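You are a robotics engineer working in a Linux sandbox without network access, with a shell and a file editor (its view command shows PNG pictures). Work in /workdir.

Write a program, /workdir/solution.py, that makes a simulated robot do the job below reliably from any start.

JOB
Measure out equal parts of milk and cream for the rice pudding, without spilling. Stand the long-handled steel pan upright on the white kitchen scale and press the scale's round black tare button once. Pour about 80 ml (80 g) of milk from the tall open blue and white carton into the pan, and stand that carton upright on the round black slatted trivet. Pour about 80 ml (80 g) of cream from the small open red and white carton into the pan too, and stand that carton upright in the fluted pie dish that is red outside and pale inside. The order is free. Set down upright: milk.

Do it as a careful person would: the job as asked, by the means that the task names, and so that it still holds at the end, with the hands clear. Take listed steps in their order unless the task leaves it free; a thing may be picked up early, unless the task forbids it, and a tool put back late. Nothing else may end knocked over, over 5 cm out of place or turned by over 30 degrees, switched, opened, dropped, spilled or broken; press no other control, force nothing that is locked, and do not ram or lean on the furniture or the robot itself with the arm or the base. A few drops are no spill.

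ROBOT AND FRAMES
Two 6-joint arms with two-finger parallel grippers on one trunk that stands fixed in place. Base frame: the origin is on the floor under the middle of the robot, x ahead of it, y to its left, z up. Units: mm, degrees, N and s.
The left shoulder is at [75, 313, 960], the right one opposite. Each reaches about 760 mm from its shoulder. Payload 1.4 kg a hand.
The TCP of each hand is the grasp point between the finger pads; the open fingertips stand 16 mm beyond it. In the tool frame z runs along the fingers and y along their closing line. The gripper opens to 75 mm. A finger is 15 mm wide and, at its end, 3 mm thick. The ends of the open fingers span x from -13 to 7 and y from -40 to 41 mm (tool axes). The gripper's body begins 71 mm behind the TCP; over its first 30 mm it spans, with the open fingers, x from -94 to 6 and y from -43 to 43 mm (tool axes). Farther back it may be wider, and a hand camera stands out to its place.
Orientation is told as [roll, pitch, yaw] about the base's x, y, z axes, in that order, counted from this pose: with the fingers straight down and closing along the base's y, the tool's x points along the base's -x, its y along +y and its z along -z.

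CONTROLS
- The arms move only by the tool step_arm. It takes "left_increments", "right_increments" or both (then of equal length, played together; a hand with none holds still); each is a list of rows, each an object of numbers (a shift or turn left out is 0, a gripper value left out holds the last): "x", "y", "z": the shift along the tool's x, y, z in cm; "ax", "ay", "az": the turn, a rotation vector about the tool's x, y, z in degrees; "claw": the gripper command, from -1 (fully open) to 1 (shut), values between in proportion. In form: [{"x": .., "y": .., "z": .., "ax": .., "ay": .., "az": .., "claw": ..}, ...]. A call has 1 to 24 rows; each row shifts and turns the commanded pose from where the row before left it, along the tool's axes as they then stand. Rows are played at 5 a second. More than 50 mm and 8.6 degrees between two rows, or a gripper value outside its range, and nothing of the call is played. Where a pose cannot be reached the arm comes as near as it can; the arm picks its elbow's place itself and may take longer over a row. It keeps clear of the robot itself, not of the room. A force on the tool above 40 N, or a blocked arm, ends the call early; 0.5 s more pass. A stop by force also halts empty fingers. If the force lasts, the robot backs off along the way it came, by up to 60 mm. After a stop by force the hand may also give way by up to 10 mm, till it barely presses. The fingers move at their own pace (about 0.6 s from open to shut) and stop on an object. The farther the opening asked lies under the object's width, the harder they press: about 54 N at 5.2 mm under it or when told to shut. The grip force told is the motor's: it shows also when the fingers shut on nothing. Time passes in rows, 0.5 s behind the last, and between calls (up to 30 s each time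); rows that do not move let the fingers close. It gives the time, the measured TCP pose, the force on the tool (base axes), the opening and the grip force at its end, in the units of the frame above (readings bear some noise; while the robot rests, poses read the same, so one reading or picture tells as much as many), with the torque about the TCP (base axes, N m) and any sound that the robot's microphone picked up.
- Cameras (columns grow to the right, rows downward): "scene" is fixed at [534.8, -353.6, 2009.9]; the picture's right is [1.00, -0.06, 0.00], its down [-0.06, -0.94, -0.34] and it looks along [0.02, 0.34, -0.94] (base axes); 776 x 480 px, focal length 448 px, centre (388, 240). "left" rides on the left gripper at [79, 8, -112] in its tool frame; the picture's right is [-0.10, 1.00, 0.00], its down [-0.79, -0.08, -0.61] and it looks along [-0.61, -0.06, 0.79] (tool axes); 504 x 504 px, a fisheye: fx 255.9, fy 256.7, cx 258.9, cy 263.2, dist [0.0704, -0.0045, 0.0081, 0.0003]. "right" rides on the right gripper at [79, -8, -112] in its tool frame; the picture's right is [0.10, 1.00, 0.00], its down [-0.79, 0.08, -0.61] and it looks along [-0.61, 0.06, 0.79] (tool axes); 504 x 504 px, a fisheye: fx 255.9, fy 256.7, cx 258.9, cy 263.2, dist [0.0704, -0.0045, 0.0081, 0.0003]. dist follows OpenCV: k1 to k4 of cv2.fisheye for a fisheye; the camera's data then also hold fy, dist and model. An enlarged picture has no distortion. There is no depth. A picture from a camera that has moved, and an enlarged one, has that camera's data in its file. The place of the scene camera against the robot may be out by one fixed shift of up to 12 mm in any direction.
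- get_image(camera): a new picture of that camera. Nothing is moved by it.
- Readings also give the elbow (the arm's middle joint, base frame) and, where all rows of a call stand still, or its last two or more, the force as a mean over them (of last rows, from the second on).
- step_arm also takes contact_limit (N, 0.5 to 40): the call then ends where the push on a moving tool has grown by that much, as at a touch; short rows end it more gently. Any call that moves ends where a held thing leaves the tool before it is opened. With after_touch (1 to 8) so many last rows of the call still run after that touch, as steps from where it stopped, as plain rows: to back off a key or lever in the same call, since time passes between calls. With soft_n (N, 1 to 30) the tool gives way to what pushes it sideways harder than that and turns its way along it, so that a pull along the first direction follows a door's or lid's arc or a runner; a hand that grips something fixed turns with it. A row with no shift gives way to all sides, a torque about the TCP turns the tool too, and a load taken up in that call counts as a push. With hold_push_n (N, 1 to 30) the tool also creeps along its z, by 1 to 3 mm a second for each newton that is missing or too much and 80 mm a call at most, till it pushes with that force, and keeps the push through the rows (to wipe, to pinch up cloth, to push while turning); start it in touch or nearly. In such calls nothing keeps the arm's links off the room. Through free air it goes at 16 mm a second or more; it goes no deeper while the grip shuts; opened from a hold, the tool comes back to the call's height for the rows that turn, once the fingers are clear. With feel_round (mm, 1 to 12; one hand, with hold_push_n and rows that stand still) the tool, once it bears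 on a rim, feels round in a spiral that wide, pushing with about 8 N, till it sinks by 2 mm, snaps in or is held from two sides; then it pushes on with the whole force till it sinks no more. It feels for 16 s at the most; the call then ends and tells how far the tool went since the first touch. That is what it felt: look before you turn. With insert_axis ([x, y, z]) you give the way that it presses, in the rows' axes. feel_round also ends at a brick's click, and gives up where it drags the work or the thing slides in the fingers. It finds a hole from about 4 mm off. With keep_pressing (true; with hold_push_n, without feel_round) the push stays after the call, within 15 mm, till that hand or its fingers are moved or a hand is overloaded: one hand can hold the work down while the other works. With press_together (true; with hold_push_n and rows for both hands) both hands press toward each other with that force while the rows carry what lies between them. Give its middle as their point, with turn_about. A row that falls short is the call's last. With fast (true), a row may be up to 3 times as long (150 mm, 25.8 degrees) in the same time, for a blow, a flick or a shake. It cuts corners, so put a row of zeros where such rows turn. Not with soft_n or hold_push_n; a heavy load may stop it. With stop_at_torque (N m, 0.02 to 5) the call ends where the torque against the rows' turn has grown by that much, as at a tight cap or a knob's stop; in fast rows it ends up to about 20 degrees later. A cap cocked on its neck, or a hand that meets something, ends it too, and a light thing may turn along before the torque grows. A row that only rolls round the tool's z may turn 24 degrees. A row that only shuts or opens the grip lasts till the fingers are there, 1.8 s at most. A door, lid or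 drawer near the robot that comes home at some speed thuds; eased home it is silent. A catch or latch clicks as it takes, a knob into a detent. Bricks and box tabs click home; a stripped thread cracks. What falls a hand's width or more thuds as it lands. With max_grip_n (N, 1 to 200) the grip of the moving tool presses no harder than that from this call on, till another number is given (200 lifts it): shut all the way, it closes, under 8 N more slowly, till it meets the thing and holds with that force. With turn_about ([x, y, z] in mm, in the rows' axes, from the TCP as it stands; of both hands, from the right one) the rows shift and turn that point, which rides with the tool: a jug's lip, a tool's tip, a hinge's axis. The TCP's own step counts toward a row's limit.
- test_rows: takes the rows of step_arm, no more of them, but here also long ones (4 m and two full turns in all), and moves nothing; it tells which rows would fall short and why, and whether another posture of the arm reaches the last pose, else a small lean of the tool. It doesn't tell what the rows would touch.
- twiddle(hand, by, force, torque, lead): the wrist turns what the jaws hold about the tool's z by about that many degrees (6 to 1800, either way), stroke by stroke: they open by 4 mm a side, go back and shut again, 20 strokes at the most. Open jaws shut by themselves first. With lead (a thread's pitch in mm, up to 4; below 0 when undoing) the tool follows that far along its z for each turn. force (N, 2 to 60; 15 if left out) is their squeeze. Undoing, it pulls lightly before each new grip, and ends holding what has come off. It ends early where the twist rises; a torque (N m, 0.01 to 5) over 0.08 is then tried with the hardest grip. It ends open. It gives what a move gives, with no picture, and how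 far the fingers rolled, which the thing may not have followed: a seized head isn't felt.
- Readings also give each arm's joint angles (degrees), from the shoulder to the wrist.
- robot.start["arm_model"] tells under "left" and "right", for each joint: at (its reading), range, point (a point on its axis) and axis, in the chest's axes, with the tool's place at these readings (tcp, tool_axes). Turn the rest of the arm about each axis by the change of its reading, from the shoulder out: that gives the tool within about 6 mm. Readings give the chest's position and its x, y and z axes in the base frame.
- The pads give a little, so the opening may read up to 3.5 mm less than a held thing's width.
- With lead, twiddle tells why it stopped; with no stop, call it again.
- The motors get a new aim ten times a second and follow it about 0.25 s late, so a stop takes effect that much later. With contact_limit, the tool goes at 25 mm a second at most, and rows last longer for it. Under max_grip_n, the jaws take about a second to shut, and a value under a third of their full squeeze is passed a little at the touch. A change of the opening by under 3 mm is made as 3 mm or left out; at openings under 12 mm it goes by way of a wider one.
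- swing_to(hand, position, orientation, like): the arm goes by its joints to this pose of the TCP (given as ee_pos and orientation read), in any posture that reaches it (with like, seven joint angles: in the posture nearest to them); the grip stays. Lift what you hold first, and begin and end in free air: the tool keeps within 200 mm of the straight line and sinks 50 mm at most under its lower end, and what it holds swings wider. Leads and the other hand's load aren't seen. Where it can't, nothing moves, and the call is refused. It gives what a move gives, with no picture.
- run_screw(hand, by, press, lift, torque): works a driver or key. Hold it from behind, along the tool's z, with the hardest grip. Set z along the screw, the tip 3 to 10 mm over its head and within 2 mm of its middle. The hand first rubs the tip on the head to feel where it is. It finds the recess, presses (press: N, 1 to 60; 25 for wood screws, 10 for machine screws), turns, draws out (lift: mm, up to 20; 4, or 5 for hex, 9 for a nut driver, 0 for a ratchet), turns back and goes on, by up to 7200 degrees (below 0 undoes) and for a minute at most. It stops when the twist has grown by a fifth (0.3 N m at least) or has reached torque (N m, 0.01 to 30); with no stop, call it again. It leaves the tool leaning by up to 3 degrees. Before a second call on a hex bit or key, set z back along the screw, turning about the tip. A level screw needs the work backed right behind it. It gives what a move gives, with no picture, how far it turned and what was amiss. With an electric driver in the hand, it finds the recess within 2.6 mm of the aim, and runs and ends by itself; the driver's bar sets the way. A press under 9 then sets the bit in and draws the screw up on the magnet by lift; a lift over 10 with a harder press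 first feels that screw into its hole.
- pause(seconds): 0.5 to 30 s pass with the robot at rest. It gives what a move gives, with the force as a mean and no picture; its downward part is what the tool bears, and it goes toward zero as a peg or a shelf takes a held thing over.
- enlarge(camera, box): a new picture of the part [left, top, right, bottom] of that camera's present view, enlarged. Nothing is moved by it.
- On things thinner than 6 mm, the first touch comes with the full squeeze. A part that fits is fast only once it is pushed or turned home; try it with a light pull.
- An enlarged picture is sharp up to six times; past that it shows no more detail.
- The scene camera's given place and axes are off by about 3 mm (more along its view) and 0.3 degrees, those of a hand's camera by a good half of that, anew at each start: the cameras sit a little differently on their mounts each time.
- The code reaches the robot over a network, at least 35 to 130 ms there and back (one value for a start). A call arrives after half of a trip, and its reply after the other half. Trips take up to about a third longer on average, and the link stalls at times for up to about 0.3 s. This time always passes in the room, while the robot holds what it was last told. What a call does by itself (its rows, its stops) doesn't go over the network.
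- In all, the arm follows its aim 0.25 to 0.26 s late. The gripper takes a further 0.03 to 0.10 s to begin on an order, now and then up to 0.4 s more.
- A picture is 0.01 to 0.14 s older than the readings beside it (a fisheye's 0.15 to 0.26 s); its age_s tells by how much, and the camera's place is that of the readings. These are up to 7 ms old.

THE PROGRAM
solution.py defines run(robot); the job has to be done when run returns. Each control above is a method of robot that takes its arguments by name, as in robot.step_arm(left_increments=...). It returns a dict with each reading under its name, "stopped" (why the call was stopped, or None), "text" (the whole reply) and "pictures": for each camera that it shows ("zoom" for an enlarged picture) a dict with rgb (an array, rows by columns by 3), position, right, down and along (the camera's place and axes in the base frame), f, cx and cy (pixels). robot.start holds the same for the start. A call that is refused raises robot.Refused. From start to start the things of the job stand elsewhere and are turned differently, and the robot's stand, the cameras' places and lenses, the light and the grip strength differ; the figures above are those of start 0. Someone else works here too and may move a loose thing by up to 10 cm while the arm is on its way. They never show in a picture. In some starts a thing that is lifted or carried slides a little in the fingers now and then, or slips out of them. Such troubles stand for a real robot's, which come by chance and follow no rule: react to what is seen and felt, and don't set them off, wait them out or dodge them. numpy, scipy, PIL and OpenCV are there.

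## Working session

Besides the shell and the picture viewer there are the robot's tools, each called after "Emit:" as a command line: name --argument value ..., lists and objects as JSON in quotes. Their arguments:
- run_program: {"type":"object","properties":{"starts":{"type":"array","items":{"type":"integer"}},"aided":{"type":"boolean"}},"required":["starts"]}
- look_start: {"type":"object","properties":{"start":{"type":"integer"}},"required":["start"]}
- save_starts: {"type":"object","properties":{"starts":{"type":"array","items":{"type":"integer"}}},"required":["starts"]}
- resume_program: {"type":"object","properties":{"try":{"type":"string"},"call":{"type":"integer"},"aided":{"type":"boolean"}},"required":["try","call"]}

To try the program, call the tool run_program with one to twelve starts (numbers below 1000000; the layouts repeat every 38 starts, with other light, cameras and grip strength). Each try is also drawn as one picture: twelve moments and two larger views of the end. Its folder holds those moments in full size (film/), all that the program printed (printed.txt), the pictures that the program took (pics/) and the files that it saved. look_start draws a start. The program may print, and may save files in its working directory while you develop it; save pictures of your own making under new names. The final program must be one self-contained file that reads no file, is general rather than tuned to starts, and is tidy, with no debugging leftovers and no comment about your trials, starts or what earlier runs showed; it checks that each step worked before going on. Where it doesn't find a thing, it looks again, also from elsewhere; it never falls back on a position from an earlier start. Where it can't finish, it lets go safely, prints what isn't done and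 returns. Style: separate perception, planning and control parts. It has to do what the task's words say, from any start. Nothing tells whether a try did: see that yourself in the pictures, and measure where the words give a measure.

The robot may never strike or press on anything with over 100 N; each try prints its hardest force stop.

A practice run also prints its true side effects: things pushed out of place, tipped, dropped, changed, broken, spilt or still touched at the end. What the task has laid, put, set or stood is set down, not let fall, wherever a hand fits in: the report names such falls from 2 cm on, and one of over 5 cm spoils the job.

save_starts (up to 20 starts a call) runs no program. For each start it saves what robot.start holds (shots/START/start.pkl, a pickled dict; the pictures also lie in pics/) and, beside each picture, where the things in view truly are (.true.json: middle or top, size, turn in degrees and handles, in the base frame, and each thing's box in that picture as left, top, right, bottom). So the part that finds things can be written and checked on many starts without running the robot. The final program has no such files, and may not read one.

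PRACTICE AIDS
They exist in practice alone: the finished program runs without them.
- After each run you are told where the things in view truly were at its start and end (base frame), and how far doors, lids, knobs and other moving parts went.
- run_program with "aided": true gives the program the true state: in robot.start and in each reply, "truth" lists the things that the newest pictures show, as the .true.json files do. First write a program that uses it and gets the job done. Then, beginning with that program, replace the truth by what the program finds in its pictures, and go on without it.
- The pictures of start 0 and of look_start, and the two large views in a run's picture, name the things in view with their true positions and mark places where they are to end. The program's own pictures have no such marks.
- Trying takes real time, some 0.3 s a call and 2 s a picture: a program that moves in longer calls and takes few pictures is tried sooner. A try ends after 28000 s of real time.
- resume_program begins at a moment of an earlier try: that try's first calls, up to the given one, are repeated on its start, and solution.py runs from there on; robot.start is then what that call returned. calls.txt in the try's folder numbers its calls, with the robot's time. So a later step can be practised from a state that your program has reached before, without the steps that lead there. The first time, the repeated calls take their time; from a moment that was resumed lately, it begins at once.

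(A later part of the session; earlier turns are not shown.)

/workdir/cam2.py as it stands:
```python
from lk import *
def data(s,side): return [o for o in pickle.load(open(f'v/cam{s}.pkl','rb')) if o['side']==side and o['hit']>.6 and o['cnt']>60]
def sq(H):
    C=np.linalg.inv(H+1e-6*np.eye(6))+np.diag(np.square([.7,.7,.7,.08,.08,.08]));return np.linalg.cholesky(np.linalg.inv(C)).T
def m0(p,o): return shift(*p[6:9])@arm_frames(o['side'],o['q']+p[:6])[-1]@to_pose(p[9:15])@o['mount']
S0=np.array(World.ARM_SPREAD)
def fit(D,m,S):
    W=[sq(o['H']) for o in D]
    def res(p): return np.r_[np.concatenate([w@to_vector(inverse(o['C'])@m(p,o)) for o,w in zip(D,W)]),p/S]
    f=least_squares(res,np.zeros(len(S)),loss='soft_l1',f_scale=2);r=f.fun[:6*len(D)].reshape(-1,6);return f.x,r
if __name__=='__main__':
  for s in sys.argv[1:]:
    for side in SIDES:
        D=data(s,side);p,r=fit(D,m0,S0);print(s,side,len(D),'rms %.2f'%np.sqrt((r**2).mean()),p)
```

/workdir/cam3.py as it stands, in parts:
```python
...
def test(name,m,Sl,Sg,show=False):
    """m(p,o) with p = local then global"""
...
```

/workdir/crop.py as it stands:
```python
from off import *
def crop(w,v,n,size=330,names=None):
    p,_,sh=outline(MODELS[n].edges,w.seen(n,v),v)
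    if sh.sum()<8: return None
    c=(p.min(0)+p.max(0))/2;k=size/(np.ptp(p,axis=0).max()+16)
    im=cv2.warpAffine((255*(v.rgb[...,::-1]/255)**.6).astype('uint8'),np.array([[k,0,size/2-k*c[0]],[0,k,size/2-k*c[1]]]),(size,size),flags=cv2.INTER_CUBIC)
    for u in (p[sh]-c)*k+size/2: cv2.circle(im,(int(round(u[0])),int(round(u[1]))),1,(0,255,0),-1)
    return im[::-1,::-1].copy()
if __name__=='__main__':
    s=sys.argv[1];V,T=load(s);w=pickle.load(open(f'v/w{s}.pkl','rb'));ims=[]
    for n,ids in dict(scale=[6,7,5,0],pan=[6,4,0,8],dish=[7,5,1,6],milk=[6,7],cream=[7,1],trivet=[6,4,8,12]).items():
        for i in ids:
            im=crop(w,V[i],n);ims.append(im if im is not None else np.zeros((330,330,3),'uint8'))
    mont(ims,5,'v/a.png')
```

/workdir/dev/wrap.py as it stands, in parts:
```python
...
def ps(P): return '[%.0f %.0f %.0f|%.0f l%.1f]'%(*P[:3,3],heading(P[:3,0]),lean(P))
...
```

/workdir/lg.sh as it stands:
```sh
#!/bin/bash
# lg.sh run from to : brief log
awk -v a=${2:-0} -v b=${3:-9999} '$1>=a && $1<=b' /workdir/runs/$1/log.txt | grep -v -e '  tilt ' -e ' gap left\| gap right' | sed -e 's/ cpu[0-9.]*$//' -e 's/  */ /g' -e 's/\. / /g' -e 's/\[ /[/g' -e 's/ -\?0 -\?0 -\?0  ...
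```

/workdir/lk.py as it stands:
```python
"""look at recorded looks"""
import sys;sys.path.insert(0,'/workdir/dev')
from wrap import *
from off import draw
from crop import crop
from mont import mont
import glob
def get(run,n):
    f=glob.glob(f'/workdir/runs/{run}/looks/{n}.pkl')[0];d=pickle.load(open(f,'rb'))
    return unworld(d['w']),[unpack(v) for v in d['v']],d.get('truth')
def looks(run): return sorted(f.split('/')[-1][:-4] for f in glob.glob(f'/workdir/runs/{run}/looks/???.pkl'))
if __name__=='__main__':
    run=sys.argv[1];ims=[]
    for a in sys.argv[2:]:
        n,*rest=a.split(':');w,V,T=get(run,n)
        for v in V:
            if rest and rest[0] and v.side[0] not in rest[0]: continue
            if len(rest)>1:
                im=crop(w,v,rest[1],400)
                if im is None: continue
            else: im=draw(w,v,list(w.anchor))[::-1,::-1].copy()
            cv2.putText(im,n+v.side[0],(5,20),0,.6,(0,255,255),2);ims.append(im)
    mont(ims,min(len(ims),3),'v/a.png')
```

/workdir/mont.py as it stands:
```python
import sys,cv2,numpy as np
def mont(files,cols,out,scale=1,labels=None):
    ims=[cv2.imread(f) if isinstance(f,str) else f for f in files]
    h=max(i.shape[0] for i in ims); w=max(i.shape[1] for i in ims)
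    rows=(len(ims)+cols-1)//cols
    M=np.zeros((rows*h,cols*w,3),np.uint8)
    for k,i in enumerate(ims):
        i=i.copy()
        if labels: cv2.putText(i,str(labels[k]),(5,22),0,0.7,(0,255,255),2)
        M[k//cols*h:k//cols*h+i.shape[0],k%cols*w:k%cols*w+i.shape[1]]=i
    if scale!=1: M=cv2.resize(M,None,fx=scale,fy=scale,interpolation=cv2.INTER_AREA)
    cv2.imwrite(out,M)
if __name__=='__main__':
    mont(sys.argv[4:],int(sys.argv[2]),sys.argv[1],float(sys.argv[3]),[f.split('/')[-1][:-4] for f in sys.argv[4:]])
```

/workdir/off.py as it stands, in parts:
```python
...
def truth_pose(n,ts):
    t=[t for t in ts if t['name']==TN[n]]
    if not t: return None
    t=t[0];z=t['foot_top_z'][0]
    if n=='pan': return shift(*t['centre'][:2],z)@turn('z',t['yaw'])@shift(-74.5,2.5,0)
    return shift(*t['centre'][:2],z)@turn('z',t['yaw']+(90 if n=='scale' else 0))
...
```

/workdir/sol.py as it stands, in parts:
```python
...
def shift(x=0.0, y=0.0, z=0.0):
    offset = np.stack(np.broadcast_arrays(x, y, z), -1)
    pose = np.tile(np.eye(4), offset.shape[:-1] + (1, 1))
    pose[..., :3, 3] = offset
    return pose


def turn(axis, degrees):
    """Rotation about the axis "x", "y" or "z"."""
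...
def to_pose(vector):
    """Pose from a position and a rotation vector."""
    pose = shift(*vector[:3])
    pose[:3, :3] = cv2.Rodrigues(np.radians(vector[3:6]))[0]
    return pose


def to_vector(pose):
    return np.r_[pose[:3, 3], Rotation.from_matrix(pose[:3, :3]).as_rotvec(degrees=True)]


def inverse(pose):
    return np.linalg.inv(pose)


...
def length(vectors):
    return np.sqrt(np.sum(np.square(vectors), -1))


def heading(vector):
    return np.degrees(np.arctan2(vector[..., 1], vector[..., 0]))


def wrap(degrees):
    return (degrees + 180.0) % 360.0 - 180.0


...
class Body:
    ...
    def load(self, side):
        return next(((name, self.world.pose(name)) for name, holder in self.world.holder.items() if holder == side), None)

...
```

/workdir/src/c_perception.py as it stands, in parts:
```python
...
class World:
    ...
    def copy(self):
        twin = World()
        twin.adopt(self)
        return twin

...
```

```bash
cd /workdir; for s in 0 30; do ./lg.sh 015_start$s 0 36; done; cat > cam4.py <<'EOF'
from cam2 import *
np.set_printoptions(precision=2)
for s,side in (('0','left'),('30','right'),('9','right')):
    D=data(s,side);p,r=fit(D,m0,S0);print(s,side,p)
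    for o,x in zip(D,r):
        e=to_vector(inverse(m0(p,o))@o['C']);Ci=np.linalg.inv(o['H']+np.diag(1/np.square([.7,.7,.7,3,3,3])));e2=Ci@o['H']@e
        print('  ',o['n'],o['q'].round(0),o['held'],'%d %.2f'%(o['cnt'],o['hit']),'chi %.1f'%length(x),e[:3].round(0),e[3:],'rot only',e2[3:])
EOF
python cam4.py
```

```text
 32 35.0 survey sca 1201:96/81/96/81 dis 745:101 mil 892:86/87 cre 412:89/91 pan 914:66 tri 946:61/41
 32 35.0 left [-0 0.8 -0.4 6.9 -1.7 0.9 17.7 0.3 -9.9]
 32 35.0 right [0.4 0.3 0 0.3 2 -2.4 -13.4 0.9 4.1]
 32 35.0 scale[559 -23 900|-1 l0.0][570 -20 900|0 l0.0] dish[727 -269 900|-0 l0.1][739 -264 900|-93 l0.0] milk[625 142 900|55 l0.1][633 146 900|-35 l0.0] cream[524 -386 900|5 l0.0][537 -383 900|95 l0.0]
 32 35.0 !!! Lost pan
 32 35.0 FIND pan
 32 35.0 route left (293 257 1159|-13 55 -3) (530 302 1121|-36 42 -0)
 36 60.0 look sca 171:97 dis 95:100 mil 133:90 cre 79:102 
 36 60.0 found pan 90:74/43/31
 36 60.0 TAKE pan
 36 60.0 grip 2.7 left (-63 -5 61|-80 27 11)
 36 60.0 PARK right
 31 35.6 survey sca 626:46/39/51/39/39/38/44/35 dis 689:109 mil 799:87/87/87 cre 513:98/98 pan 902:79 tri 299:110/95/33
 31 35.6 left [0.1 0.7 0.1 -2 -0.2 -1.5 9.2 -1.2 8.4]
 31 35.6 right [0.3 0.7 -0.6 -7 2.6 0.6 -17.9 2.2 2.9]
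 31 35.6 dish[810 -300 900|-0 l0.1][792 -293 900|17 l0.0] milk[729 181 900|-3 l0.0][706 186 900|86 l0.0] cream[536 -206 900|51 l0.0][519 -202 900|52 l0.0] pan[600 247 900|87 l0.0][580 250 900|90 l0.0] trivet[735 326 900|0 l0.0][71
 31 35.6 !!! Lost scale
 31 35.6 FIND scale
 31 35.6 route left (318 255 1193|-10 47 1) (569 356 1121|-23 42 -0)
 35 64.3 look dis 95:114 mil 107:99 cre 68:110 pan 189:67/67 tri 70:99 
 35 64.3 found sca 156:100/96/100/96
 35 64.3 TAKE pan
 35 64.3 grip 5.9 left (-52 -36 61|-50 27 11)
 35 64.3 PARK right
 36 68.4 route left (569 356 1120|-23 42 0) (633 193 1043|37 27 11)
0 left [-0.32  0.93  0.4   6.52 -0.94  0.84 24.86  0.12 -0.72 -3.94 -3.32  2.96  0.15  0.02  0.02]
   007 [-18. -18.  76.  80.  80.  25.] [] 331 0.66 chi 5.3 [-0. -3. -2.] [-0.58 -0.18  0.51] rot only [-0.19 -0.23  0.53]
   011 [-20.   5.  51.  78.  65. -15.] [] 454 0.75 chi 3.3 [-3.  1. -0.] [-0.2   0.09  0.29] rot only [-0.22 -0.07  0.16]
   015 [10. 11. 34. 78. 90.  0.] [] 339 0.86 chi 1.8 [0. 1. 0.] [ 0.03 -0.14  0.1 ] rot only [-0.06 -0.13  0.12]
   019 [ 40.  -0.  58.  80. 115.  15.] [] 433 0.74 chi 2.7 [ 2. -1. -0.] [ 0.11 -0.04 -0.26] rot only [ 0.16  0.07 -0.2 ]
   024 [ 38. -31.  83.  77. 100. -25.] [] 359 0.66 chi 7.9 [ 0. -2.  0.] [-0.83 -0.01 -0.59] rot only [-0.66  0.01 -0.68]
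   028 [ 10. -27. 100.  48.  90.  -0.] [] 450 0.70 chi 3.4 [-1. -1. -2.] [-0.37 -0.01 -0.04] rot only [-0.22 -0.1  -0.15]
   032 [ 10. -17.  76.  80.  90.   0.] [] 389 0.72 chi 4.0 [-3. -1. -3.] [-0.38  0.43 -0.04] rot only [-0.2   0.16 -0.2 ]
   036 [ -9.  21.  51.  62.  60. -35.] [] 343 0.84 chi 6.0 [-0.  4.  3.] [ 0.22 -0.09  0.12] rot only [-0.12 -0.02  0.17]
   080 [ 47.   8. 107.   3. 132.  13.] ['pan'] 227 0.72 chi 7.2 [ 2. -5. -0.] [ 0.23 -0.36 -0.19] rot only [ 0.64 -0.08 -0.2 ]
   092 [ 25.  30.  75.  20.  40. -53.] ['pan'] 65 0.89 chi 5.4 [-8. -7.  4.] [-0.48  1.09  0.11] rot only [ 0.36 -0.98  0.83]
   099 [ 24.  31.  69.  25.  36. -62.] ['pan'] 67 0.89 chi 4.8 [-10.  -6.   4.] [-0.4   1.14  0.28] rot only [ 0.35 -0.64  0.03]
   105 [ 24.  32.  72.  27.  36. -61.] ['pan'] 64 0.93 chi 5.0 [-7. -5.  3.] [-0.08  1.07  0.47] rot only [ 0.53 -0.85  1.18]
   114 [ 24.  31.  62.  34.  36. -60.] [] 215 0.62 chi 6.3 [-1. -3.  1.] [ 0.2   0.33 -0.42] rot only [ 0.41  0.2  -0.33]
   118 [ 22. -12.  98.  35.  69. -27.] [] 247 0.81 chi 1.9 [ 0.  3. -0.] [ 0.17 -0.09 -0.04] rot only [-0.09 -0.1   0.12]
   122 [  6. -26.  87.  72.  85.  -2.] [] 267 0.79 chi 2.0 [-3.  0. -3.] [-0.23  0.24  0.09] rot only [-0.13 -0.03 -0.04]
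   164 [-10.  17.  60.  52.  56. -34.] [] 290 0.80 chi 4.9 [-1.  3.  3.] [-0.   -0.09  0.17] rot only [-0.42 -0.06  0.24]
   178 [  3.   4. 131. -51.  60.  -2.] [] 136 0.74 chi 3.6 [4. 1. 0.] [-0.02 -0.29  0.09] rot only [-0.21 -0.15  0.22]
   182 [ 20.   1. 121. -34.  98.   1.] [] 80 0.85 chi 5.0 [ 3.  5. -2.] [0.33 0.06 0.29] rot only [ 0.29  0.59 -0.19]
   186 [ 28.  18.  67.  31. 123.  22.] [] 132 0.74 chi 3.4 [1. 2. 3.] [ 0.7  -0.23  0.07] rot only [ 0.16 -0.02  0.17]
   190 [ 11.   7.  78.  25.  72. -11.] [] 227 0.75 chi 3.3 [-1.  1.  1.] [ 0.17 -0.23 -0.05] rot only [ 0.01 -0.26 -0.11]
   194 [ -3.  18.  57.  46.  47. -32.] [] 222 0.80 chi 4.3 [-1. -1.  5.] [ 0.02 -0.26  0.01] rot only [-0.12 -0.13 -0.03]
   198 [18. 14. 63. 50. 93.  3.] [] 325 0.77 chi 2.4 [ 0. -1. -1.] [-0.2   0.11  0.17] rot only [-0.06  0.11  0.17]
   202 [-14.  26.  46.  52.  62. -25.] [] 195 0.80 chi 4.4 [-4.  3.  0.] [-0.12  0.2   0.17] rot only [-0.27 -0.06 -0.14]
   206 [ -1.  21.  57.  60.  82. -11.] [] 358 0.73 chi 4.6 [-2. -0. -3.] [-0.4   0.72  0.34] rot only [-0.16  0.41  0.15]
   210 [ 11.  13.  66.  47. 114.  24.] [] 125 0.88 chi 3.2 [-0.  1. -5.] [-0.59  0.24 -0.17] rot only [-0.26  0.67 -0.54]
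   226 [ 15.   2.  86.  28.  77. -10.] [] 313 0.77 chi 3.1 [3. 1. 1.] [ 0.12 -0.07  0.03] rot only [-0.08  0.1   0.26]
   230 [ 20.  22.  57.  54.  39. -51.] [] 238 0.70 chi 4.8 [ 3. -1. -0.] [ 0.31  0.08 -0.34] rot only [ 0.47  0.19 -0.06]
   234 [30. 23. 60. 44. 86. -6.] [] 314 0.75 chi 4.8 [ 3. -1. -1.] [ 0.31  0.06 -0.01] rot only [0.35 0.24 0.29]
   238 [ 39.  26.  54.  49. 107.  18.] [] 324 0.71 chi 5.6 [ 3. -3.  0.] [ 0.27 -0.04 -0.04] rot only [0.44 0.13 0.1 ]
   242 [ 30.  -6.  84.  52. 101.  14.] [] 370 0.79 chi 2.3 [-0. -1. -1.] [-0.02 -0.01 -0.12] rot only [ 0.18 -0.04 -0.17]
   246 [  6. -26.  87.  72.  85.  -3.] [] 271 0.78 chi 3.5 [-3.  0. -4.] [-0.28  0.49  0.02] rot only [-0.19  0.18 -0.11]
30 right [  0.86   0.88  -0.85  -6.78   2.42   1.05 -33.9   -1.56   6.36   0.17  -1.63  -0.35   0.01  -0.13   0.01]
   007 [ 39. -18.  76.  80. 100. -25.] [] 195 0.91 chi 4.7 [-0. -2. -1.] [-0.61 -0.14  0.27] rot only [-0.42 -0.15  0.3 ]
   011 [ 40.   5.  50.  79. 115.  15.] [] 235 0.81 chi 3.5 [-2. -1.  1.] [-0.15  0.39 -0.14] rot only [-0.14  0.28 -0.22]
   015 [10. 10. 36. 78. 90. -0.] [] 151 0.90 chi 2.9 [3. 3. 2.] [ 0.34 -0.17 -0.16] rot only [ 0.04 -0.04  0.03]
   019 [-20.  -0.  58.  79.  65. -15.] [] 182 0.89 chi 2.7 [ 1. -1.  2.] [0.25 0.15 0.11] rot only [0.22 0.12 0.09]
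   023 [-18. -31.  82.  77.  80.  25.] [] 112 0.99 chi 4.2 [ 1. -5. -1.] [-0.39  0.27 -0.69] rot only [ 0.03  0.25 -0.58]
   027 [ 10. -27. 100.  48.  90.   0.] [] 204 0.88 chi 3.2 [-0. -1.  1.] [ 0.05 -0.23  0.21] rot only [ 0.13 -0.28  0.16]
   031 [ 10. -17.  75.  80.  91.  -0.] [] 207 0.91 chi 2.3 [-1. -2.  1.] [-0.23  0.11  0.25] rot only [-0.11  0.03  0.2 ]
   111 [18.  6. 79. 57. 87. -2.] [] 341 0.91 chi 3.3 [-1.  0.  1.] [-0.08 -0.16  0.09] rot only [-0.14 -0.26  0.05]
   116 [20. 54. 29. 64. 82. -8.] [] 284 0.70 chi 12.6 [-1. -1. -5.] [-1.09 -0.38 -0.29] rot only [-1.03 -0.23 -0.31]
   124 [20. 49. 47. 50. 81. -8.] [] 259 0.73 chi 1.5 [1. 0. 0.] [ 0.1 -0.2 -0. ] rot only [ 0.06 -0.11 -0.02]
   130 [20. 47. 53. 45. 82. -7.] [] 239 0.63 chi 3.2 [-2.  1. -0.] [0.26 0.55 0.03] rot only [0.13 0.3  0.02]
   139 [20. 54. 29. 63. 82. -7.] [] 225 0.62 chi 14.3 [ 1. -5. -7.] [ 0.65  0.31 -0.05] rot only [1.09 0.87 0.05]
9 right [ 0.8   0.96 -0.94  0.51  1.86  4.17  0.83 -3.78  1.2   2.24  0.   -5.03  0.06 -0.38  0.01]
   007 [ 39. -18.  76.  80. 100. -25.] [] 281 0.85 chi 2.3 [ 2.  0. -1.] [-0.03 -0.16 -0.27] rot only [-0.02 -0.05 -0.21]
   011 [ 40.   5.  50.  79. 115.  15.] [] 367 0.85 chi 2.0 [1. 2. 0.] [ 0.1  -0.08 -0.  ] rot only [-0.08 -0.02  0.05]
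   015 [10. 10. 36. 78. 90. -0.] [] 226 0.91 chi 2.1 [ 0.  1. -0.] [-0.01  0.16  0.  ] rot only [-0.07  0.2   0.04]
   019 [-20.  -1.  59.  79.  65. -15.] [] 304 0.93 chi 1.7 [-0. -2.  1.] [-0.09  0.15  0.08] rot only [0.05 0.06 0.04]
   023 [-18. -31.  82.  78.  80.  25.] [] 170 0.94 chi 3.3 [-5. -2.  1.] [-0.    0.51  0.48] rot only [0.05 0.21 0.12]
   027 [ 10. -27. 100.  49.  90.  -0.] [] 331 0.83 chi 2.9 [-4. -3.  1.] [-0.21  0.26  0.44] rot only [-0.04 -0.09  0.2 ]
   031 [ 10. -18.  76.  80.  90.  -0.] [] 331 0.84 chi 1.7 [-2. -0.  1.] [-0.06  0.3   0.11] rot only [-0.04  0.15  0.05]
   106 [22. -7. 93. 53. 91. -0.] [] 394 0.83 chi 1.5 [-2. -1. -0.] [-0.09  0.05  0.07] rot only [-0.03 -0.09  0.03]
   110 [27. 15. 89. 34. 87. -6.] [] 318 0.70 chi 2.4 [-1. -0. -1.] [-0.23  0.07  0.12] rot only [-0.2  -0.03  0.1 ]
   117 [27. 16. 97. 25. 86. -6.] [] 266 0.69 chi 3.1 [-0.  1.  0.] [ 0.37  0.01 -0.22] rot only [ 0.25 -0.   -0.22]
   123 [ 27.  17. 100.  21.  87.  -5.] [] 243 0.76 chi 5.2 [3. 1. 1.] [ 0.5  -0.   -0.23] rot only [ 0.43  0.4  -0.25]
   132 [26. 15. 89. 34. 86. -6.] [] 327 0.66 chi 3.7 [ 1. -0.  1.] [ 0.13  0.36 -0.12] rot only [ 0.13  0.42 -0.08]
   137 [22. -8. 93. 53. 90. -0.] [] 391 0.85 chi 3.7 [-0. -1.  0.] [-0.05  0.41 -0.04] rot only [-0.01  0.4  -0.03]
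   141 [  9. -19.  75.  81.  90.  -0.] [] 342 0.87 chi 2.7 [-3. -0.  2.] [ 0.02  0.46 -0.01] rot only [-0.01  0.21 -0.11]
   156 [ 10. -19.  75.  81.  90.  -0.] [] 327 0.85 chi 1.3 [-1.  1.  2.] [ 0.07  0.16 -0.03] rot only [-0.02  0.02 -0.07]
   180 [  7.  -6.  79.  58.  69. -20.] [] 323 0.86 chi 1.3 [ 0.  1. -1.] [-0.05 -0.04  0.05] rot only [-0.07  0.    0.06]
   184 [  4.  22.  57.  55.  44. -39.] [] 258 0.74 chi 6.0 [2. 0. 6.] [ 0.17 -0.15 -0.21] rot only [-0.37 -0.01 -0.01]
   333 [ -7. -16. 117.  11.  86.  -5.] [] 147 0.63 chi 3.0 [ 2.  0. -1.] [ 0.1  -0.35 -0.07] rot only [ 0.17 -0.29  0.02]
   339 [ -6. -15. 126.   1.  87.  -5.] [] 140 0.66 chi 4.2 [ 1. -0.  0.] [-0.02 -0.5  -0.22] rot only [ 0.03 -0.5  -0.18]
   345 [ -6. -16. 126.   2.  87.  -5.] [] 145 0.66 chi 6.5 [ 3.  1. -5.] [-0.43 -0.54 -0.78] rot only [-0.12 -0.18 -0.56]
   351 [ -7. -10. 141. -19.  88.  -5.] ['cream'] 83 0.76 chi 9.3 [-17.  -5. -17.] [-0.72 -0.24  0.96] rot only [ 0.1  -0.23  0.51]
   359 [ -6. -14. 133.  -7.  88.  -4.] ['cream'] 85 0.64 chi 7.8 [-14.  -2. -14.] [-0.86 -0.23  0.26] rot only [-0.2  -0.31 -0.09]
   368 [  6.  14. 102.  -2.  64. -15.] ['cream'] 214 0.78 chi 8.3 [-3. -1. -5.] [-0.48 -0.55  0.19] rot only [-0.36 -0.47  0.12]
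   372 [  7.  20.  91.   3.  62. -16.] ['cream'] 205 0.69 chi 8.8 [-2.  4. -8.] [ 0.03 -0.5   0.04] rot only [-0.2  -0.21  0.14]
   378 [ 28.  31.  62.  35. 104. -46.] ['cream'] 195 0.62 chi 5.2 [-2.  2.  3.] [ 0.75  0.55 -0.1 ] rot only [ 0.51  0.21 -0.07]
   447 [  7.  20.  91.   2.  61. -16.] ['cream'] 202 0.71 chi 8.4 [-1.  3. -8.] [-0.28 -0.49  0.01] rot only [-0.43 -0.17  0.13]
   451 [  4.  22.  84.   8.  62. -16.] ['cream'] 215 0.77 chi 6.7 [-2.  1. -5.] [-0.4  -0.07  0.4 ] rot only [-0.35  0.09  0.37]
   461 [ -7.  46.  59.  10.  57. -18.] ['cream'] 140 0.60 chi 5.3 [ 3. -0.  2.] [ 0.52 -0.79 -0.15] rot only [ 0.52 -0.43  0.  ]
   470 [-12.  30.  84.   3.  52. -21.] [] 210 0.72 chi 5.8 [ 2. -3.  4.] [-0.16  0.28 -0.11] rot only [ 0.13  0.17 -0.16]
   478 [ -6.  -5.  98.  34.  69. -16.] [] 343 0.79 chi 4.6 [-1. -1. -1.] [-0.06 -0.25  0.38] rot only [ 0.01 -0.29  0.33]
   482 [ 10. -19.  77.  80.  90.   0.] [] 307 0.84 chi 1.8 [-1.  4.  1.] [ 0.38  0.09 -0.08] rot only [-0.03 -0.01 -0.07]
```

```bash
cd /workdir; cat > cam5.py <<'EOF'
from cam3 import *
FL=np.array([0,.043,.026,.135,.2,0])
def chain(o,dq,p,E={}):
    side=o['side'];q=o['q']+dq+FL*o['tau'];sign=-1. if side=='left' else 1.;I=np.eye(4);g=lambda k:to_pose(E[k]) if k in E else I
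    sh=shift(*p[6:9])@shift(60.,-300*sign,960.)@g(0)@turn('z',sign*q[0])@shift(20.)@g(1)
    el=sh@turn('y',q[1])@shift(z=UPPER_ARM)@g(2)@turn('y',q[2]-90)
    fo=el@shift(FOREARM[0],0,FOREARM[1])@g(3)@turn('y',q[3])
    wr=fo@shift(WRIST)@g(4)@turn('z',sign*(90-q[4]))@g(5)@turn('x',sign*q[5])
    return wr@LEVEL_TOOL@WRIST_TO_TCP@to_pose(p[9:15])@o['mount']
if __name__=='__main__':
    S1=S0.copy();S1[9:12]=2;S1[12:]=.2
    test('flex',lambda p,o:chain(o,p[:6],p),S1,[])
    S2=S1.copy();S2[9:12]=6;S2[12:]=1.5
    test('tool wide',lambda p,o:chain(o,p[:6],p),S2,[],True)
    for k in (0,3,4,5): test('link%d'%k,lambda p,o:chain(o,p[:6],p,{k:p[15:21]}),np.r_[S1,3,3,3,.7,.7,.7],[])
EOF
time python cam5.py
```

```text
flex rms 1.47 evid 7522 g [] sd [0.44, 0.25, 0.34, 2.6, 1.33, 2.45, 11.34, 2.41, 2.6, 2.03, 1.26, 2.56, 0.16, 0.2, 0.02]
tool wide rms 1.47 evid 7712 g [] sd [0.46, 0.27, 0.34, 2.58, 1.33, 1.97, 10.97, 2.41, 2.69, 2.32, 1.28, 3.34, 0.23, 0.25, 0.48]
('0', 'left') 1.56 [-0.3  0.2  0.6  6.5 -1.   0.8 26.  -0.2 -2.6 -5.2 -3.   3.3  0.1  0.1 -0.1]
('0', 'right') 0.97 [ 0.7  0.2 -0.2  0.5  2.  -2.   3.1  2.6 -0.1  0.3  0.4 -7.4  0.  -0.1 -0.5]
('30', 'left') 1.61 [ -0.    0.2  -0.   -2.    0.9  -1.2 -10.2  -3.3   6.1   0.6  -0.9   0.6   0.8  -0.1   0.3]
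('30', 'right') 2.69 [  1.    0.1  -0.2  -7.    2.2   0.8 -29.9  -1.7   5.4  -0.4  -1.8  -3.2   0.4  -0.4   0.3]
('4', 'left') 1.20 [ 0.2 -0.   0.  -0.7  1.4 -0.8 -5.5 -4.4  3.1 -2.7  0.6 -1.1  0.3 -0.   0.2]
('4', 'right') 1.58 [ 0.6 -0.2 -0.1  0.9  1.1 -1.   2.3 -0.7  1.4 -4.4  1.   4.2  0.1 -0.  -0.3]
('7', 'left') 1.91 [-0.5  0.4  0.1  1.9 -1.2 -0.2  7.5 -1.9  2.6  0.4 -0.2 -3.4  0.1  0.   0.1]
('7', 'right') 0.68 [-0.  -0.  -0.5 -1.1 -0.6  2.4 -4.8 -2.8  0.2 -1.9 -0.4 -5.7 -0.1  0.1  0.6]
('1', 'left') 1.18 [-0.4 -0.1  0.1 -0.2 -1.4 -1.  -0.8 -1.   3.8 -0.7  2.3 -1.3 -0.   0.3  0.2]
('1', 'right') 1.20 [ 0.  -0.6  0.6  0.4 -0.9  1.4  3.8 -3.4 -1.2 -4.9  0.6  1.2  0.4 -0.6  0.3]
('3', 'left') 1.21 [-0.3 -0.2  0.2  2.7 -1.2 -0.8 11.2  1.8  0.3 -0.9 -2.   1.6  0.2  0.1  0.3]
('3', 'right') 1.16 [ 0.6 -0.  -0.4  2.1  1.7 -3.3  5.7  2.6 -1.9 -3.4 -0.3 -0.2  0.2 -0.4 -0.8]
('16', 'left') 1.39 [ 0.3  0.3  0.1  2.6  1.6 -4.9  8.9 -6.2  1.4  1.1  2.3  4.1  0.1  0.2  1.1]
('16', 'right') 0.64 [-0.2 -0.1 -0.3 -1.9 -0.8  1.6 -8.9 -3.   0.8 -0.2 -0.3 -4.9 -0.1 -0.1  0.4]
('27', 'left') 1.41 [-0.5  0.4 -0.3  3.7 -0.2 -4.  11.6 -4.9  1.5  4.6 -1.6  1.2  0.2 -0.1  1.1]
('27', 'right') 1.06 [ 0.4  0.1 -0.2  0.5  1.   0.  -1.1 -0.2  1.8  2.4  0.9 -3.8  0.  -0.5 -0. ]
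('9', 'left') 1.35 [ 0.4  0.5 -0.1 -0.5  1.5  2.6 -6.   1.   8.3  1.   0.3  1.8  0.1 -0.1 -0.7]
('9', 'right') 2.02 [ 0.7  0.1 -0.6  0.4  1.5  3.3  2.3 -3.8  0.5  1.1  0.4 -4.5  0.4 -0.3  0.8]
('17', 'left') 1.55 [ 0.7 -0.2  0.7  2.7  2.2 -0.5 11.4 -1.5  3.2  1.  -0.2  0.2  0.4  0.1  0.1]
('17', 'right') 1.52 [-0.4 -0.5  0.3  2.9 -2.   0.7 14.6 -5.3 -2.9  0.3  0.3 -7.1  0.1 -0.   0.2]
('25', 'left') 1.26 [-0.1  0.3 -0.7  0.2  0.1 -1.5 -3.4 -1.7  4.1 -1.1 -1.4  2.9  0.2  0.3  0.4]
('25', 'right') 1.89 [ 0.2 -0.   0.   2.6  0.1  0.   9.1 -2.2  3.5 -2.1  1.4  0.2 -0.4 -0.2 -0.1]
('36', 'left') 1.17 [ 0.2 -0.  -0.1  2.7 -0.1 -2.  12.6  0.4 -0.2  0.2 -1.3 -1.8  0.   0.3  0.6]
('36', 'right') 1.24 [-0.7 -0.3  0.1 -2.3 -1.9 -1.5 -9.5  1.2  0.1 -3.2  0.3 -3.2 -0.3 -0.1 -0.4]
link0 rms 1.36 evid 6971 g [] sd [0.2, 0.32, 0.33, 2.65, 1.36, 2.39, 11.3, 2.05, 1.98, 1.86, 1.07, 2.36, 0.13, 0.19, 0.01, 0.25, 0.51, 0.71, 0.21, 0.37, 0.21]
link3 rms 1.43 evid 7619 g [] sd [0.47, 0.27, 0.19, 2.55, 1.37, 2.43, 11.32, 2.3, 2.73, 2.11, 1.3, 2.52, 0.17, 0.2, 0.02, 1.05, 1.19, 0.72, 0.14, 0.08, 0.1]
link4 rms 1.43 evid 7552 g [] sd [0.47, 0.31, 0.37, 2.47, 1.17, 2.4, 11.44, 2.16, 2.97, 2.1, 1.24, 2.56, 0.14, 0.21, 0.02, 1.39, 1.28, 1.49, 0.22, 0.12, 0.14]
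link5 rms 1.43 evid 7471 g [] sd [0.46, 0.27, 0.37, 2.65, 1.18, 2.33, 11.17, 2.45, 2.79, 1.86, 1.34, 0.91, 0.17, 0.18, 0.01, 2.06, 1.45, 1.51, 0.12, 0.25, 0.15]
real	0m52.896s
user	0m52.600s
sys	0m0.073s
```

```bash
cd /workdir; cat > cam6.py <<'EOF'
from cam5 import *
S1=S0.copy();S1[9:12]=2;S1[12:]=.2
P,g=test('link0',lambda p,o:chain(o,p[:6],p,{0:np.r_[0,0,0,p[15:18]]}),np.r_[S1,1.5,1.5,1.5],[],True)
X=np.array(list(P.values()));np.set_printoptions(precision=2);print(np.corrcoef(X.T)[15:17])
EOF
time python cam6.py
```

```text
link0 rms 1.36 evid 7043 g [] sd [0.07, 0.33, 0.33, 2.65, 1.36, 2.39, 11.53, 2.55, 2.63, 1.85, 1.07, 2.36, 0.13, 0.19, 0.01, 0.21, 0.38, 0.34]
('0', 'left') 1.25 [-0.1 -0.1  0.1  6.8 -1.6  1.3 25.7  1.1 -2.1 -4.7 -0.6  3.3 -0.  -0.1 -0.   0.8  0.3  0.3]
('0', 'right') 0.95 [ 0.1  0.4 -0.2  0.4  2.  -2.5  1.5  2.6  1.2  0.8  0.3 -4.3  0.   0.  -0.   0.  -0.4  0.5]
('30', 'left') 1.04 [ 0.   0.8 -0.1 -1.9  0.1 -1.  -8.7 -1.   2.7 -0.4  1.  -0.2  0.2  0.1 -0.   0.4 -1.  -0.1]
('30', 'right') 2.62 [  0.1   0.2  -0.3  -7.1   2.4   0.6 -32.1   0.9   6.4   0.1  -0.2  -1.8   0.1  -0.2   0.    0.4   0.1   0.5]
('4', 'left') 1.17 [ 0.1 -0.1 -0.  -0.7  1.3 -0.7 -5.7 -3.3  4.1 -2.1  1.  -0.3  0.2 -0.  -0.   0.2  0.  -0.2]
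('4', 'right') 1.42 [ 0.1  0.4  0.1  0.8  1.3 -1.4  2.2  0.4  0.4 -4.5  1.6  4.5 -0.   0.2 -0.   0.3 -0.8  0.5]
('7', 'left') 1.71 [-0.   0.6  0.2  1.9 -1.3  0.3  8.4  2.1  0.8  0.1  0.  -1.5 -0.   0.2 -0.   0.3 -0.8  0.1]
('7', 'right') 0.66 [ 0.  -0.1 -0.5 -1.1 -0.6  3.1 -7.3 -3.8  4.6 -0.5 -1.4 -2.  -0.1  0.   0.  -0.2  0.2  0. ]
('1', 'left') 1.16 [-0.1  0.1  0.2 -0.2 -1.4 -1.1 -0.6 -0.5  3.6 -0.5  2.3 -1.3 -0.1  0.3 -0.   0.1 -0.2  0.3]
('1', 'right') 1.18 [-0.  -0.1  0.6  0.2 -0.8  1.7  3.4 -2.8 -0.9 -4.1  0.2  1.6  0.2 -0.4  0.   0.1 -0.4 -0. ]
('3', 'left') 1.16 [-0.1 -0.1  0.3  2.7 -1.4 -0.9 11.9  2.2 -1.1 -1.4 -1.8  1.1  0.   0.3  0.  -0.  -0.3  0.2]
('3', 'right') 1.07 [ 0.1  0.4 -0.3  1.9  1.8 -4.3  5.2  3.6 -2.  -3.   0.7  0.6  0.1 -0.2 -0.   0.3 -0.6  0.4]
('16', 'left') 1.22 [ 0.  -0.4  0.   3.   1.3 -5.8 10.6 -5.8 -0.   0.1  2.2  2.1 -0.  -0.   0.   0.5  0.6 -0.2]
('16', 'right') 0.64 [ -0.    0.   -0.2  -2.   -0.9   2.  -10.6  -3.5   2.2   0.2  -0.5  -1.8  -0.    0.    0.    0.1  -0.2  -0.2]
('27', 'left') 1.15 [-0.1  0.2 -0.4  4.1 -0.4 -4.6 14.6 -4.6 -3.3  2.1 -0.  -1.5  0.2  0.   0.   0.5 -0.3  0.3]
('27', 'right') 0.67 [ 0.1  0.5 -0.2  0.5  0.9  0.  -1.8 -0.6 -0.1  1.6  0.5 -1.1  0.  -0.1 -0.   0.1 -0.8  0.4]
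('9', 'left') 1.32 [ 0.1  0.7 -0.1 -0.5  1.4  3.3 -5.5  1.6  6.9  0.5  1.   1.4  0.   0.  -0.  -0.  -0.4 -0.4]
('9', 'right') 2.00 [ 0.1  0.5 -0.5  0.2  1.7  3.8  0.8 -2.9  0.9  1.1  0.8 -2.9  0.2 -0.1  0.   0.4 -0.3  0.5]
('17', 'left') 1.37 [ 0.1  0.1  0.7  2.7  1.8 -0.4 13.  -0.1  0.9  0.7  0.9 -0.7  0.   0.4 -0.   0.2 -0.7 -0.7]
('17', 'right') 1.52 [-0.1 -0.2  0.3  2.8 -1.9  0.8 13.8 -5.  -2.6  0.5  0.3 -6.1 -0.   0.1  0.   0.1 -0.3 -0.3]
('25', 'left') 1.22 [-0.   0.5 -0.7  0.2 -0.1 -1.7 -2.8 -0.9  3.5 -1.2 -0.9  2.6  0.   0.4  0.   0.2 -0.3  0.1]
('25', 'right') 1.80 [ 0.   0.8  0.1  2.4  0.2 -0.1  8.6 -2.2  2.2 -2.1  1.7  0.5 -0.4  0.1 -0.   0.3 -0.8  0.2]
('36', 'left') 1.15 [ 0.   0.1 -0.1  2.7 -0.2 -2.5 12.7  0.6 -0.4  0.2 -1.6 -1.7 -0.   0.4  0.  -0.  -0.2 -0.2]
('36', 'right') 1.16 [-0.1  0.   0.1 -2.4 -2.  -1.9 -9.8  1.   0.6 -2.5  0.1 -2.4 -0.2 -0.  -0.   0.  -0.4 -0.5]
[[ 0.01  0.04 -0.03  0.33  0.14 -0.22  0.28 -0.11 -0.29 -0.19  0.27  0.32  0.2  -0.26 -0.08  1.    0.17  0.32]
 [-0.17 -0.72 -0.24  0.04 -0.04 -0.05 -0.   -0.35  0.1  -0.02 -0.2   0.03  0.13 -0.2   0.44  0.17  1.   -0.06]]
real	0m10.249s
user	0m10.276s
sys	0m0.050s
```

```bash
cd /workdir; cat > cam7.py <<'EOF'
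from cam5 import *
np.set_printoptions(precision=2)
S1=S0.copy();S1[9:12]=2;S1[12:]=.2
def slack(t,r):
    for D in ALL.values():
        for o in D:
            C=np.linalg.inv(o['H']+1e-6*np.eye(6))+np.diag(np.square([t]*3+[r]*3));o['W']=np.linalg.cholesky(np.linalg.inv(C)).T
    return sum(-2*np.linalg.slogdet(o['W'])[1] for D in ALL.values() for o in D)
for t,r in ((.7,.08),(1.5,.08),(3,.08),(.7,.16),(1.5,.16),(.7,.25),(1.2,.22)):
    c=slack(t,r);test('t%.1f r%.2f c%.0f'%(t,r,c),lambda p,o:chain(o,p[:6],p),S1,[])
slack(10,.08)
P,g=test('rot',lambda p,o:chain(o,p[:6],p),S1,[],True)
for k in (('0','left'),('30','right')):
    for o in ALL[k]:
        e=to_vector(inverse(chain(o,P[k][:6],P[k]))@o['C']);C=np.linalg.inv(o['H']+1e-6*np.eye(6))
        if np.sqrt(np.diag(C)[3:]).max()<.3: print(k,o['n'],o['q'].round(0),e[:3].round(1),e[3:],np.sqrt(np.diag(C)))
EOF
time python cam7.py
```

```text
t0.7 r0.08 c-6018 rms 1.47 evid 7522 g [] sd [0.44, 0.25, 0.34, 2.6, 1.33, 2.45, 11.34, 2.41, 2.6, 2.03, 1.26, 2.56, 0.16, 0.2, 0.02]
t1.5 r0.08 c-4069 rms 1.24 evid 5811 g [] sd [0.46, 0.24, 0.31, 2.58, 1.33, 2.44, 11.25, 2.35, 2.37, 1.8, 1.17, 2.19, 0.16, 0.21, 0.02]
t3.0 r0.08 c-1844 rms 1.14 evid 4903 g [] sd [0.5, 0.21, 0.27, 2.55, 1.34, 2.44, 11.1, 2.31, 2.08, 1.35, 0.95, 1.63, 0.17, 0.21, 0.01]
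t0.7 r0.16 c-4605 rms 1.23 evid 5937 g [] sd [0.42, 0.26, 0.38, 2.59, 1.32, 2.44, 11.38, 2.35, 2.68, 1.95, 1.23, 2.67, 0.14, 0.19, 0.02]
t1.5 r0.16 c-2912 rms 1.00 evid 4521 g [] sd [0.43, 0.23, 0.33, 2.59, 1.32, 2.44, 11.3, 2.31, 2.4, 1.71, 1.13, 2.22, 0.13, 0.19, 0.02]
t0.7 r0.25 c-3358 rms 1.10 evid 5089 g [] sd [0.42, 0.27, 0.41, 2.59, 1.31, 2.43, 11.4, 2.33, 2.78, 1.9, 1.22, 2.75, 0.12, 0.17, 0.02]
t1.2 r0.22 c-2694 rms 0.96 evid 4326 g [] sd [0.42, 0.24, 0.36, 2.59, 1.31, 2.43, 11.34, 2.32, 2.54, 1.76, 1.16, 2.41, 0.11, 0.17, 0.02]
rot rms 1.09 evid 4246 g [] sd [0.54, 0.18, 0.16, 2.47, 1.36, 2.43, 10.67, 2.17, 1.5, 0.44, 0.37, 0.54, 0.18, 0.21, 0.01]
('0', 'left') 0.95 [-0.27  0.51  0.42  6.23 -0.93  0.87 25.64 -2.79 -0.17 -1.55 -0.71  1.41  0.12  0.16  0.  ]
('0', 'right') 0.74 [ 0.97 -0.13 -0.18  0.71  2.14 -2.3   0.35  0.64  2.67 -0.18  0.04 -0.48  0.15 -0.1  -0.01]
('30', 'left') 1.20 [ 0.1   0.02 -0.15 -1.62  0.8  -1.45 -8.43 -2.82  2.81 -0.36 -0.35 -0.28  0.55 -0.13  0.01]
('30', 'right') 1.84 [  1.09  -0.32  -0.35  -6.6    2.49   1.23 -28.8   -2.86   2.63  -0.11  -0.23  -0.44   0.1   -0.17   0.01]
('4', 'left') 0.96 [ 0.13  0.   -0.09 -0.71  1.27 -0.98 -4.95 -3.64  3.6  -0.88 -0.18 -0.26  0.26  0.03  0.01]
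('4', 'right') 1.22 [ 0.82 -0.07 -0.11  0.86  1.16 -1.16  5.85 -0.93  1.93 -1.26  0.09  0.9   0.14  0.01 -0.01]
('7', 'left') 1.55 [-0.77  0.23  0.    2.05 -1.12 -0.45  4.78 -2.62  2.09 -0.16 -0.33 -0.4   0.3  -0.03  0.  ]
('7', 'right') 0.62 [-0.04 -0.22 -0.24 -1.12 -0.55  3.03 -6.75 -2.74  3.03 -0.33 -0.28 -0.42 -0.13  0.1   0.02]
('1', 'left') 0.87 [-0.35  0.01 -0.07 -0.01 -1.4  -1.18 -1.17  0.68  3.53 -0.48  0.62 -0.52 -0.1   0.17  0.  ]
('1', 'right') 0.94 [ 0.29 -0.11  0.09  0.37 -0.65  1.83  4.92 -3.49  1.1  -0.66 -0.25  0.24  0.29 -0.51  0.01]
('3', 'left') 0.87 [-0.2  -0.09  0.03  2.76 -1.31 -0.96 12.18  1.13  0.16 -0.19 -0.32  0.47 -0.    0.11  0.01]
('3', 'right') 0.91 [ 0.91 -0.03 -0.12  1.78  1.72 -3.94  6.66  0.77  1.43 -0.6   0.03  0.13  0.38 -0.35 -0.02]
('16', 'left') 1.02 [ 0.3   0.2   0.2   2.6   1.64 -5.99 11.07 -4.4  -1.15 -0.14  0.09  0.68  0.13  0.25  0.03]
('16', 'right') 0.50 [ -0.18  -0.27  -0.23  -1.81  -0.8    2.09 -10.61  -2.94   2.22  -0.15  -0.27  -0.38  -0.09  -0.1    0.01]
('27', 'left') 0.99 [-0.3   0.24  0.09  3.48 -0.06 -4.87 10.83 -4.6  -1.4   0.37 -0.76  0.07  0.15 -0.05  0.03]
('27', 'right') 1.01 [ 0.51 -0.12 -0.1   0.45  1.18  0.03 -4.21  0.24  1.28  0.    0.08 -0.2  -0.1  -0.33 -0.  ]
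('9', 'left') 0.98 [ 0.38  0.17 -0.06 -0.13  1.33  3.24 -3.89  0.91  4.61 -0.78  0.47  0.01 -0.03 -0.12 -0.02]
('9', 'right') 1.37 [ 0.7   0.03 -0.02  0.06  1.69  4.08 -2.32 -4.22  3.21 -0.29 -0.78 -0.79  0.2  -0.37  0.02]
('17', 'left') 1.19 [ 0.74  0.06  0.16  2.98  2.04 -0.67  9.9  -0.64  1.29 -0.2   0.09  0.04  0.19  0.05  0.  ]
('17', 'right') 1.08 [-0.41 -0.07  0.01  2.83 -1.87  0.84  8.49 -6.17  1.15  0.3  -0.38 -1.01 -0.08 -0.08  0.01]
('25', 'left') 0.93 [-0.08 -0.06 -0.26  0.2   0.02 -1.91  0.28 -2.55  2.83 -0.71 -0.6   0.31  0.06  0.28  0.01]
('25', 'right') 1.51 [ 0.4  -0.04 -0.04  2.74  0.05  0.07 10.34 -2.92  3.45 -0.84  0.3  -0.31 -0.15 -0.26 -0.  ]
('36', 'left') 0.91 [ 0.18  0.03  0.01  2.59 -0.2  -2.56 10.71 -0.28  0.87  0.08 -0.25 -0.33  0.01  0.35  0.01]
('36', 'right') 0.94 [ -0.97  -0.15  -0.17  -2.16  -2.24  -2.13 -10.59   2.26   3.28  -0.47   0.4   -0.66  -0.15  -0.18  -0.01]
('0', 'left') 007 [-18. -18.  76.  80.  80.  25.] [ 0.  -1.3  2.4] [-0.39 -0.04  0.52] [1.37 1.73 1.72 0.21 0.19 0.1 ]
('0', 'left') 011 [-20.   5.  51.  78.  65. -15.] [-2.1  0.9  1.7] [-0.15  0.09  0.15] [0.92 1.69 1.17 0.19 0.11 0.12]
('0', 'left') 015 [10. 11. 34. 78. 90.  0.] [0.8 0.3 2.5] [ 0.11 -0.14  0.09] [0.98 1.22 1.19 0.17 0.1  0.11]
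('0', 'left') 019 [ 40.  -0.  58.  80. 115.  15.] [ 1.7 -1.5  2. ] [ 0.22 -0.05 -0.12] [1.19 1.59 0.79 0.18 0.12 0.1 ]
('0', 'left') 024 [ 38. -31.  83.  77. 100. -25.] [-1.  -2.9  1.8] [-0.56 -0.22 -0.66] [2.19 2.36 1.18 0.19 0.19 0.2 ]
('0', 'left') 028 [ 10. -27. 100.  48.  90.  -0.] [-0.6 -0.9  0.3] [-0.2  -0.02 -0.05] [1.12 1.47 0.9  0.17 0.13 0.1 ]
('0', 'left') 032 [ 10. -17.  76.  80.  90.   0.] [-2.4 -0.9 -0.6] [-0.15  0.41 -0.07] [1.61 1.99 1.44 0.21 0.16 0.11]
('0', 'left') 036 [ -9.  21.  51.  62.  60. -35.] [-0.8  4.   3.7] [ 0.12 -0.11  0.06] [0.68 0.65 0.87 0.12 0.08 0.12]
('0', 'left') 080 [ 47.   8. 107.   3. 132.  13.] [ 2.3 -4.4  2. ] [-0.   -0.26 -0.21] [1.83 0.7  0.6  0.17 0.3  0.15]
('0', 'left') 114 [ 24.  31.  62.  34.  36. -60.] [-4.1 -1.3  0.6] [ 0.03  0.32 -0.38] [0.74 0.68 0.85 0.15 0.11 0.15]
('0', 'left') 118 [ 22. -12.  98.  35.  69. -27.] [-0.6  2.7  0.1] [ 0.18 -0.13 -0.15] [1.61 1.93 1.06 0.19 0.15 0.29]
('0', 'left') 122 [  6. -26.  87.  72.  85.  -2.] [-2.2  0.3 -0.6] [0.01 0.23 0.03] [2.36 2.47 1.99 0.26 0.21 0.14]
('0', 'left') 164 [-10.  17.  60.  52.  56. -34.] [-1.   3.   3.4] [-0.11 -0.1   0.1 ] [1.4  1.23 1.39 0.2  0.14 0.17]
('0', 'left') 178 [  3.   4. 131. -51.  60.  -2.] [3.7 2.  0.9] [-0.08 -0.27  0.09] [0.97 1.21 0.98 0.22 0.1  0.18]
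('0', 'left') 186 [ 28.  18.  67.  31. 123.  22.] [2.  2.2 6.2] [ 0.57 -0.22  0.12] [0.92 1.04 1.06 0.24 0.14 0.11]
('0', 'left') 190 [ 11.   7.  78.  25.  72. -11.] [-0.9  2.   1.9] [ 0.09 -0.23 -0.06] [1.2  1.94 1.42 0.17 0.15 0.2 ]
('0', 'left') 194 [ -3.  18.  57.  46.  47. -32.] [-2.3 -0.   4.7] [-0.1  -0.26 -0.03] [1.68 2.13 1.14 0.18 0.13 0.24]
('0', 'left') 198 [18. 14. 63. 50. 93.  3.] [ 1.  -1.3  0.7] [-0.27  0.11  0.18] [1.2  0.89 1.06 0.18 0.17 0.11]
('0', 'left') 206 [ -1.  21.  57.  60.  82. -11.] [-1.9 -0.4 -1.6] [-0.47  0.71  0.31] [1.22 1.   0.87 0.2  0.16 0.12]
('0', 'left') 226 [ 15.   2.  86.  28.  77. -10.] [3.  1.3 1.4] [ 0.08 -0.07  0.01] [1.2  1.03 0.82 0.16 0.11 0.17]
('0', 'left') 230 [ 20.  22.  57.  54.  39. -51.] [-0.3  0.  -0.6] [ 0.16  0.08 -0.4 ] [1.01 1.11 0.76 0.15 0.1  0.19]
('0', 'left') 234 [30. 23. 60. 44. 86. -6.] [ 2.5 -0.8 -0.3] [ 0.18  0.06 -0.01] [1.06 1.07 0.59 0.16 0.13 0.21]
('0', 'left') 238 [ 39.  26.  54.  49. 107.  18.] [ 3.5 -2.4  1.8] [ 0.14 -0.03 -0.02] [0.71 0.81 0.55 0.16 0.1  0.09]
('0', 'left') 242 [ 30.  -6.  84.  52. 101.  14.] [ 0.2 -1.6  0.9] [ 0.04  0.01 -0.06] [1.24 1.41 0.84 0.21 0.13 0.11]
('0', 'left') 246 [  6. -26.  87.  72.  85.  -3.] [-2.1  0.6 -1.6] [-0.04  0.47 -0.05] [2.34 2.42 1.83 0.26 0.2  0.14]
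('30', 'right') 007 [ 39. -18.  76.  80. 100. -25.] [-1.1  2.6  1.8] [-0.31 -0.01  0.28] [1.6  2.42 1.14 0.2  0.13 0.13]
('30', 'right') 011 [ 40.   5.  50.  79. 115.  15.] [0.5 1.6 1.7] [-0.02  0.39 -0.25] [1.52 1.75 1.07 0.18 0.13 0.12]
('30', 'right') 015 [10. 10. 36. 78. 90. -0.] [2.3 4.3 3.1] [ 0.44 -0.16 -0.24] [1.51 1.81 1.12 0.18 0.12 0.13]
('30', 'right') 019 [-20.  -0.  58.  79.  65. -15.] [-2.8  1.3  1.5] [0.35 0.17 0.14] [1.18 2.48 1.41 0.22 0.12 0.12]
('30', 'right') 027 [ 10. -27. 100.  48.  90.   0.] [-1.1  2.2  1.8] [ 0.24 -0.21  0.12] [1.02 1.85 1.24 0.18 0.11 0.11]
('30', 'right') 031 [ 10. -17.  75.  80.  91.  -0.] [-1.2  1.6  1.8] [0.02 0.14 0.23] [1.43 2.5  1.53 0.22 0.14 0.11]
('30', 'right') 111 [18.  6. 79. 57. 87. -2.] [-1.7  2.3  1.3] [-0.05 -0.15  0.08] [0.77 1.09 0.68 0.13 0.1  0.08]
('30', 'right') 116 [20. 54. 29. 64. 82. -8.] [-0.9 -0.9 -6.6] [-1.28 -0.39 -0.32] [0.54 0.18 0.42 0.06 0.12 0.08]
('30', 'right') 124 [20. 49. 47. 50. 81. -8.] [ 0.5  0.9 -1.4] [-0.1  -0.2  -0.04] [0.71 0.58 0.43 0.13 0.17 0.08]
('30', 'right') 130 [20. 47. 53. 45. 82. -7.] [-2.2  2.  -1.4] [ 0.07  0.55 -0.01] [1.06 0.64 0.71 0.14 0.22 0.08]
('30', 'right') 139 [20. 54. 29. 63. 82. -7.] [ 0.9 -4.6 -9.2] [ 0.46  0.31 -0.08] [0.87 0.67 0.75 0.13 0.16 0.09]
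real	0m55.200s
user	0m54.900s
sys	0m0.069s
```

```bash
cd /workdir; cat > moves.py <<'EOF'
from lk import *
for run in sys.argv[1:]:
    last={};o=[];prev={}
    for n in looks(run):
        d=pickle.load(open(f'runs/{run}/looks/{n}.pkl','rb'))
        for m in MODELS:
            P=truth_pose(m,d['truth'])
            if P is None: continue
            if m in d['w']['holder']: last.pop(m,None);continue
            if m in last and (length(P[:3,3]-last[m][:3,3])>3 or abs(wrap(heading(P[:3,0])-heading(last[m][:3,0])))>3): o.append(f'{n} {m} {ps(last[m])}->{ps(P)}'.replace(' l0.0',''))
            last[m]=P
    print(run,*o,sep='\n   ')
EOF
python moves.py $(cd runs; ls -d 015*)
```

```text
015_start0
   084 milk [633 146 900|-35]->[750 62 899|135]
   114 milk [750 62 899|135]->[750 62 899|152]
015_start1
015_start16
015_start17
015_start25
015_start27
015_start3
015_start30
015_start36
015_start4
015_start7
015_start9
```

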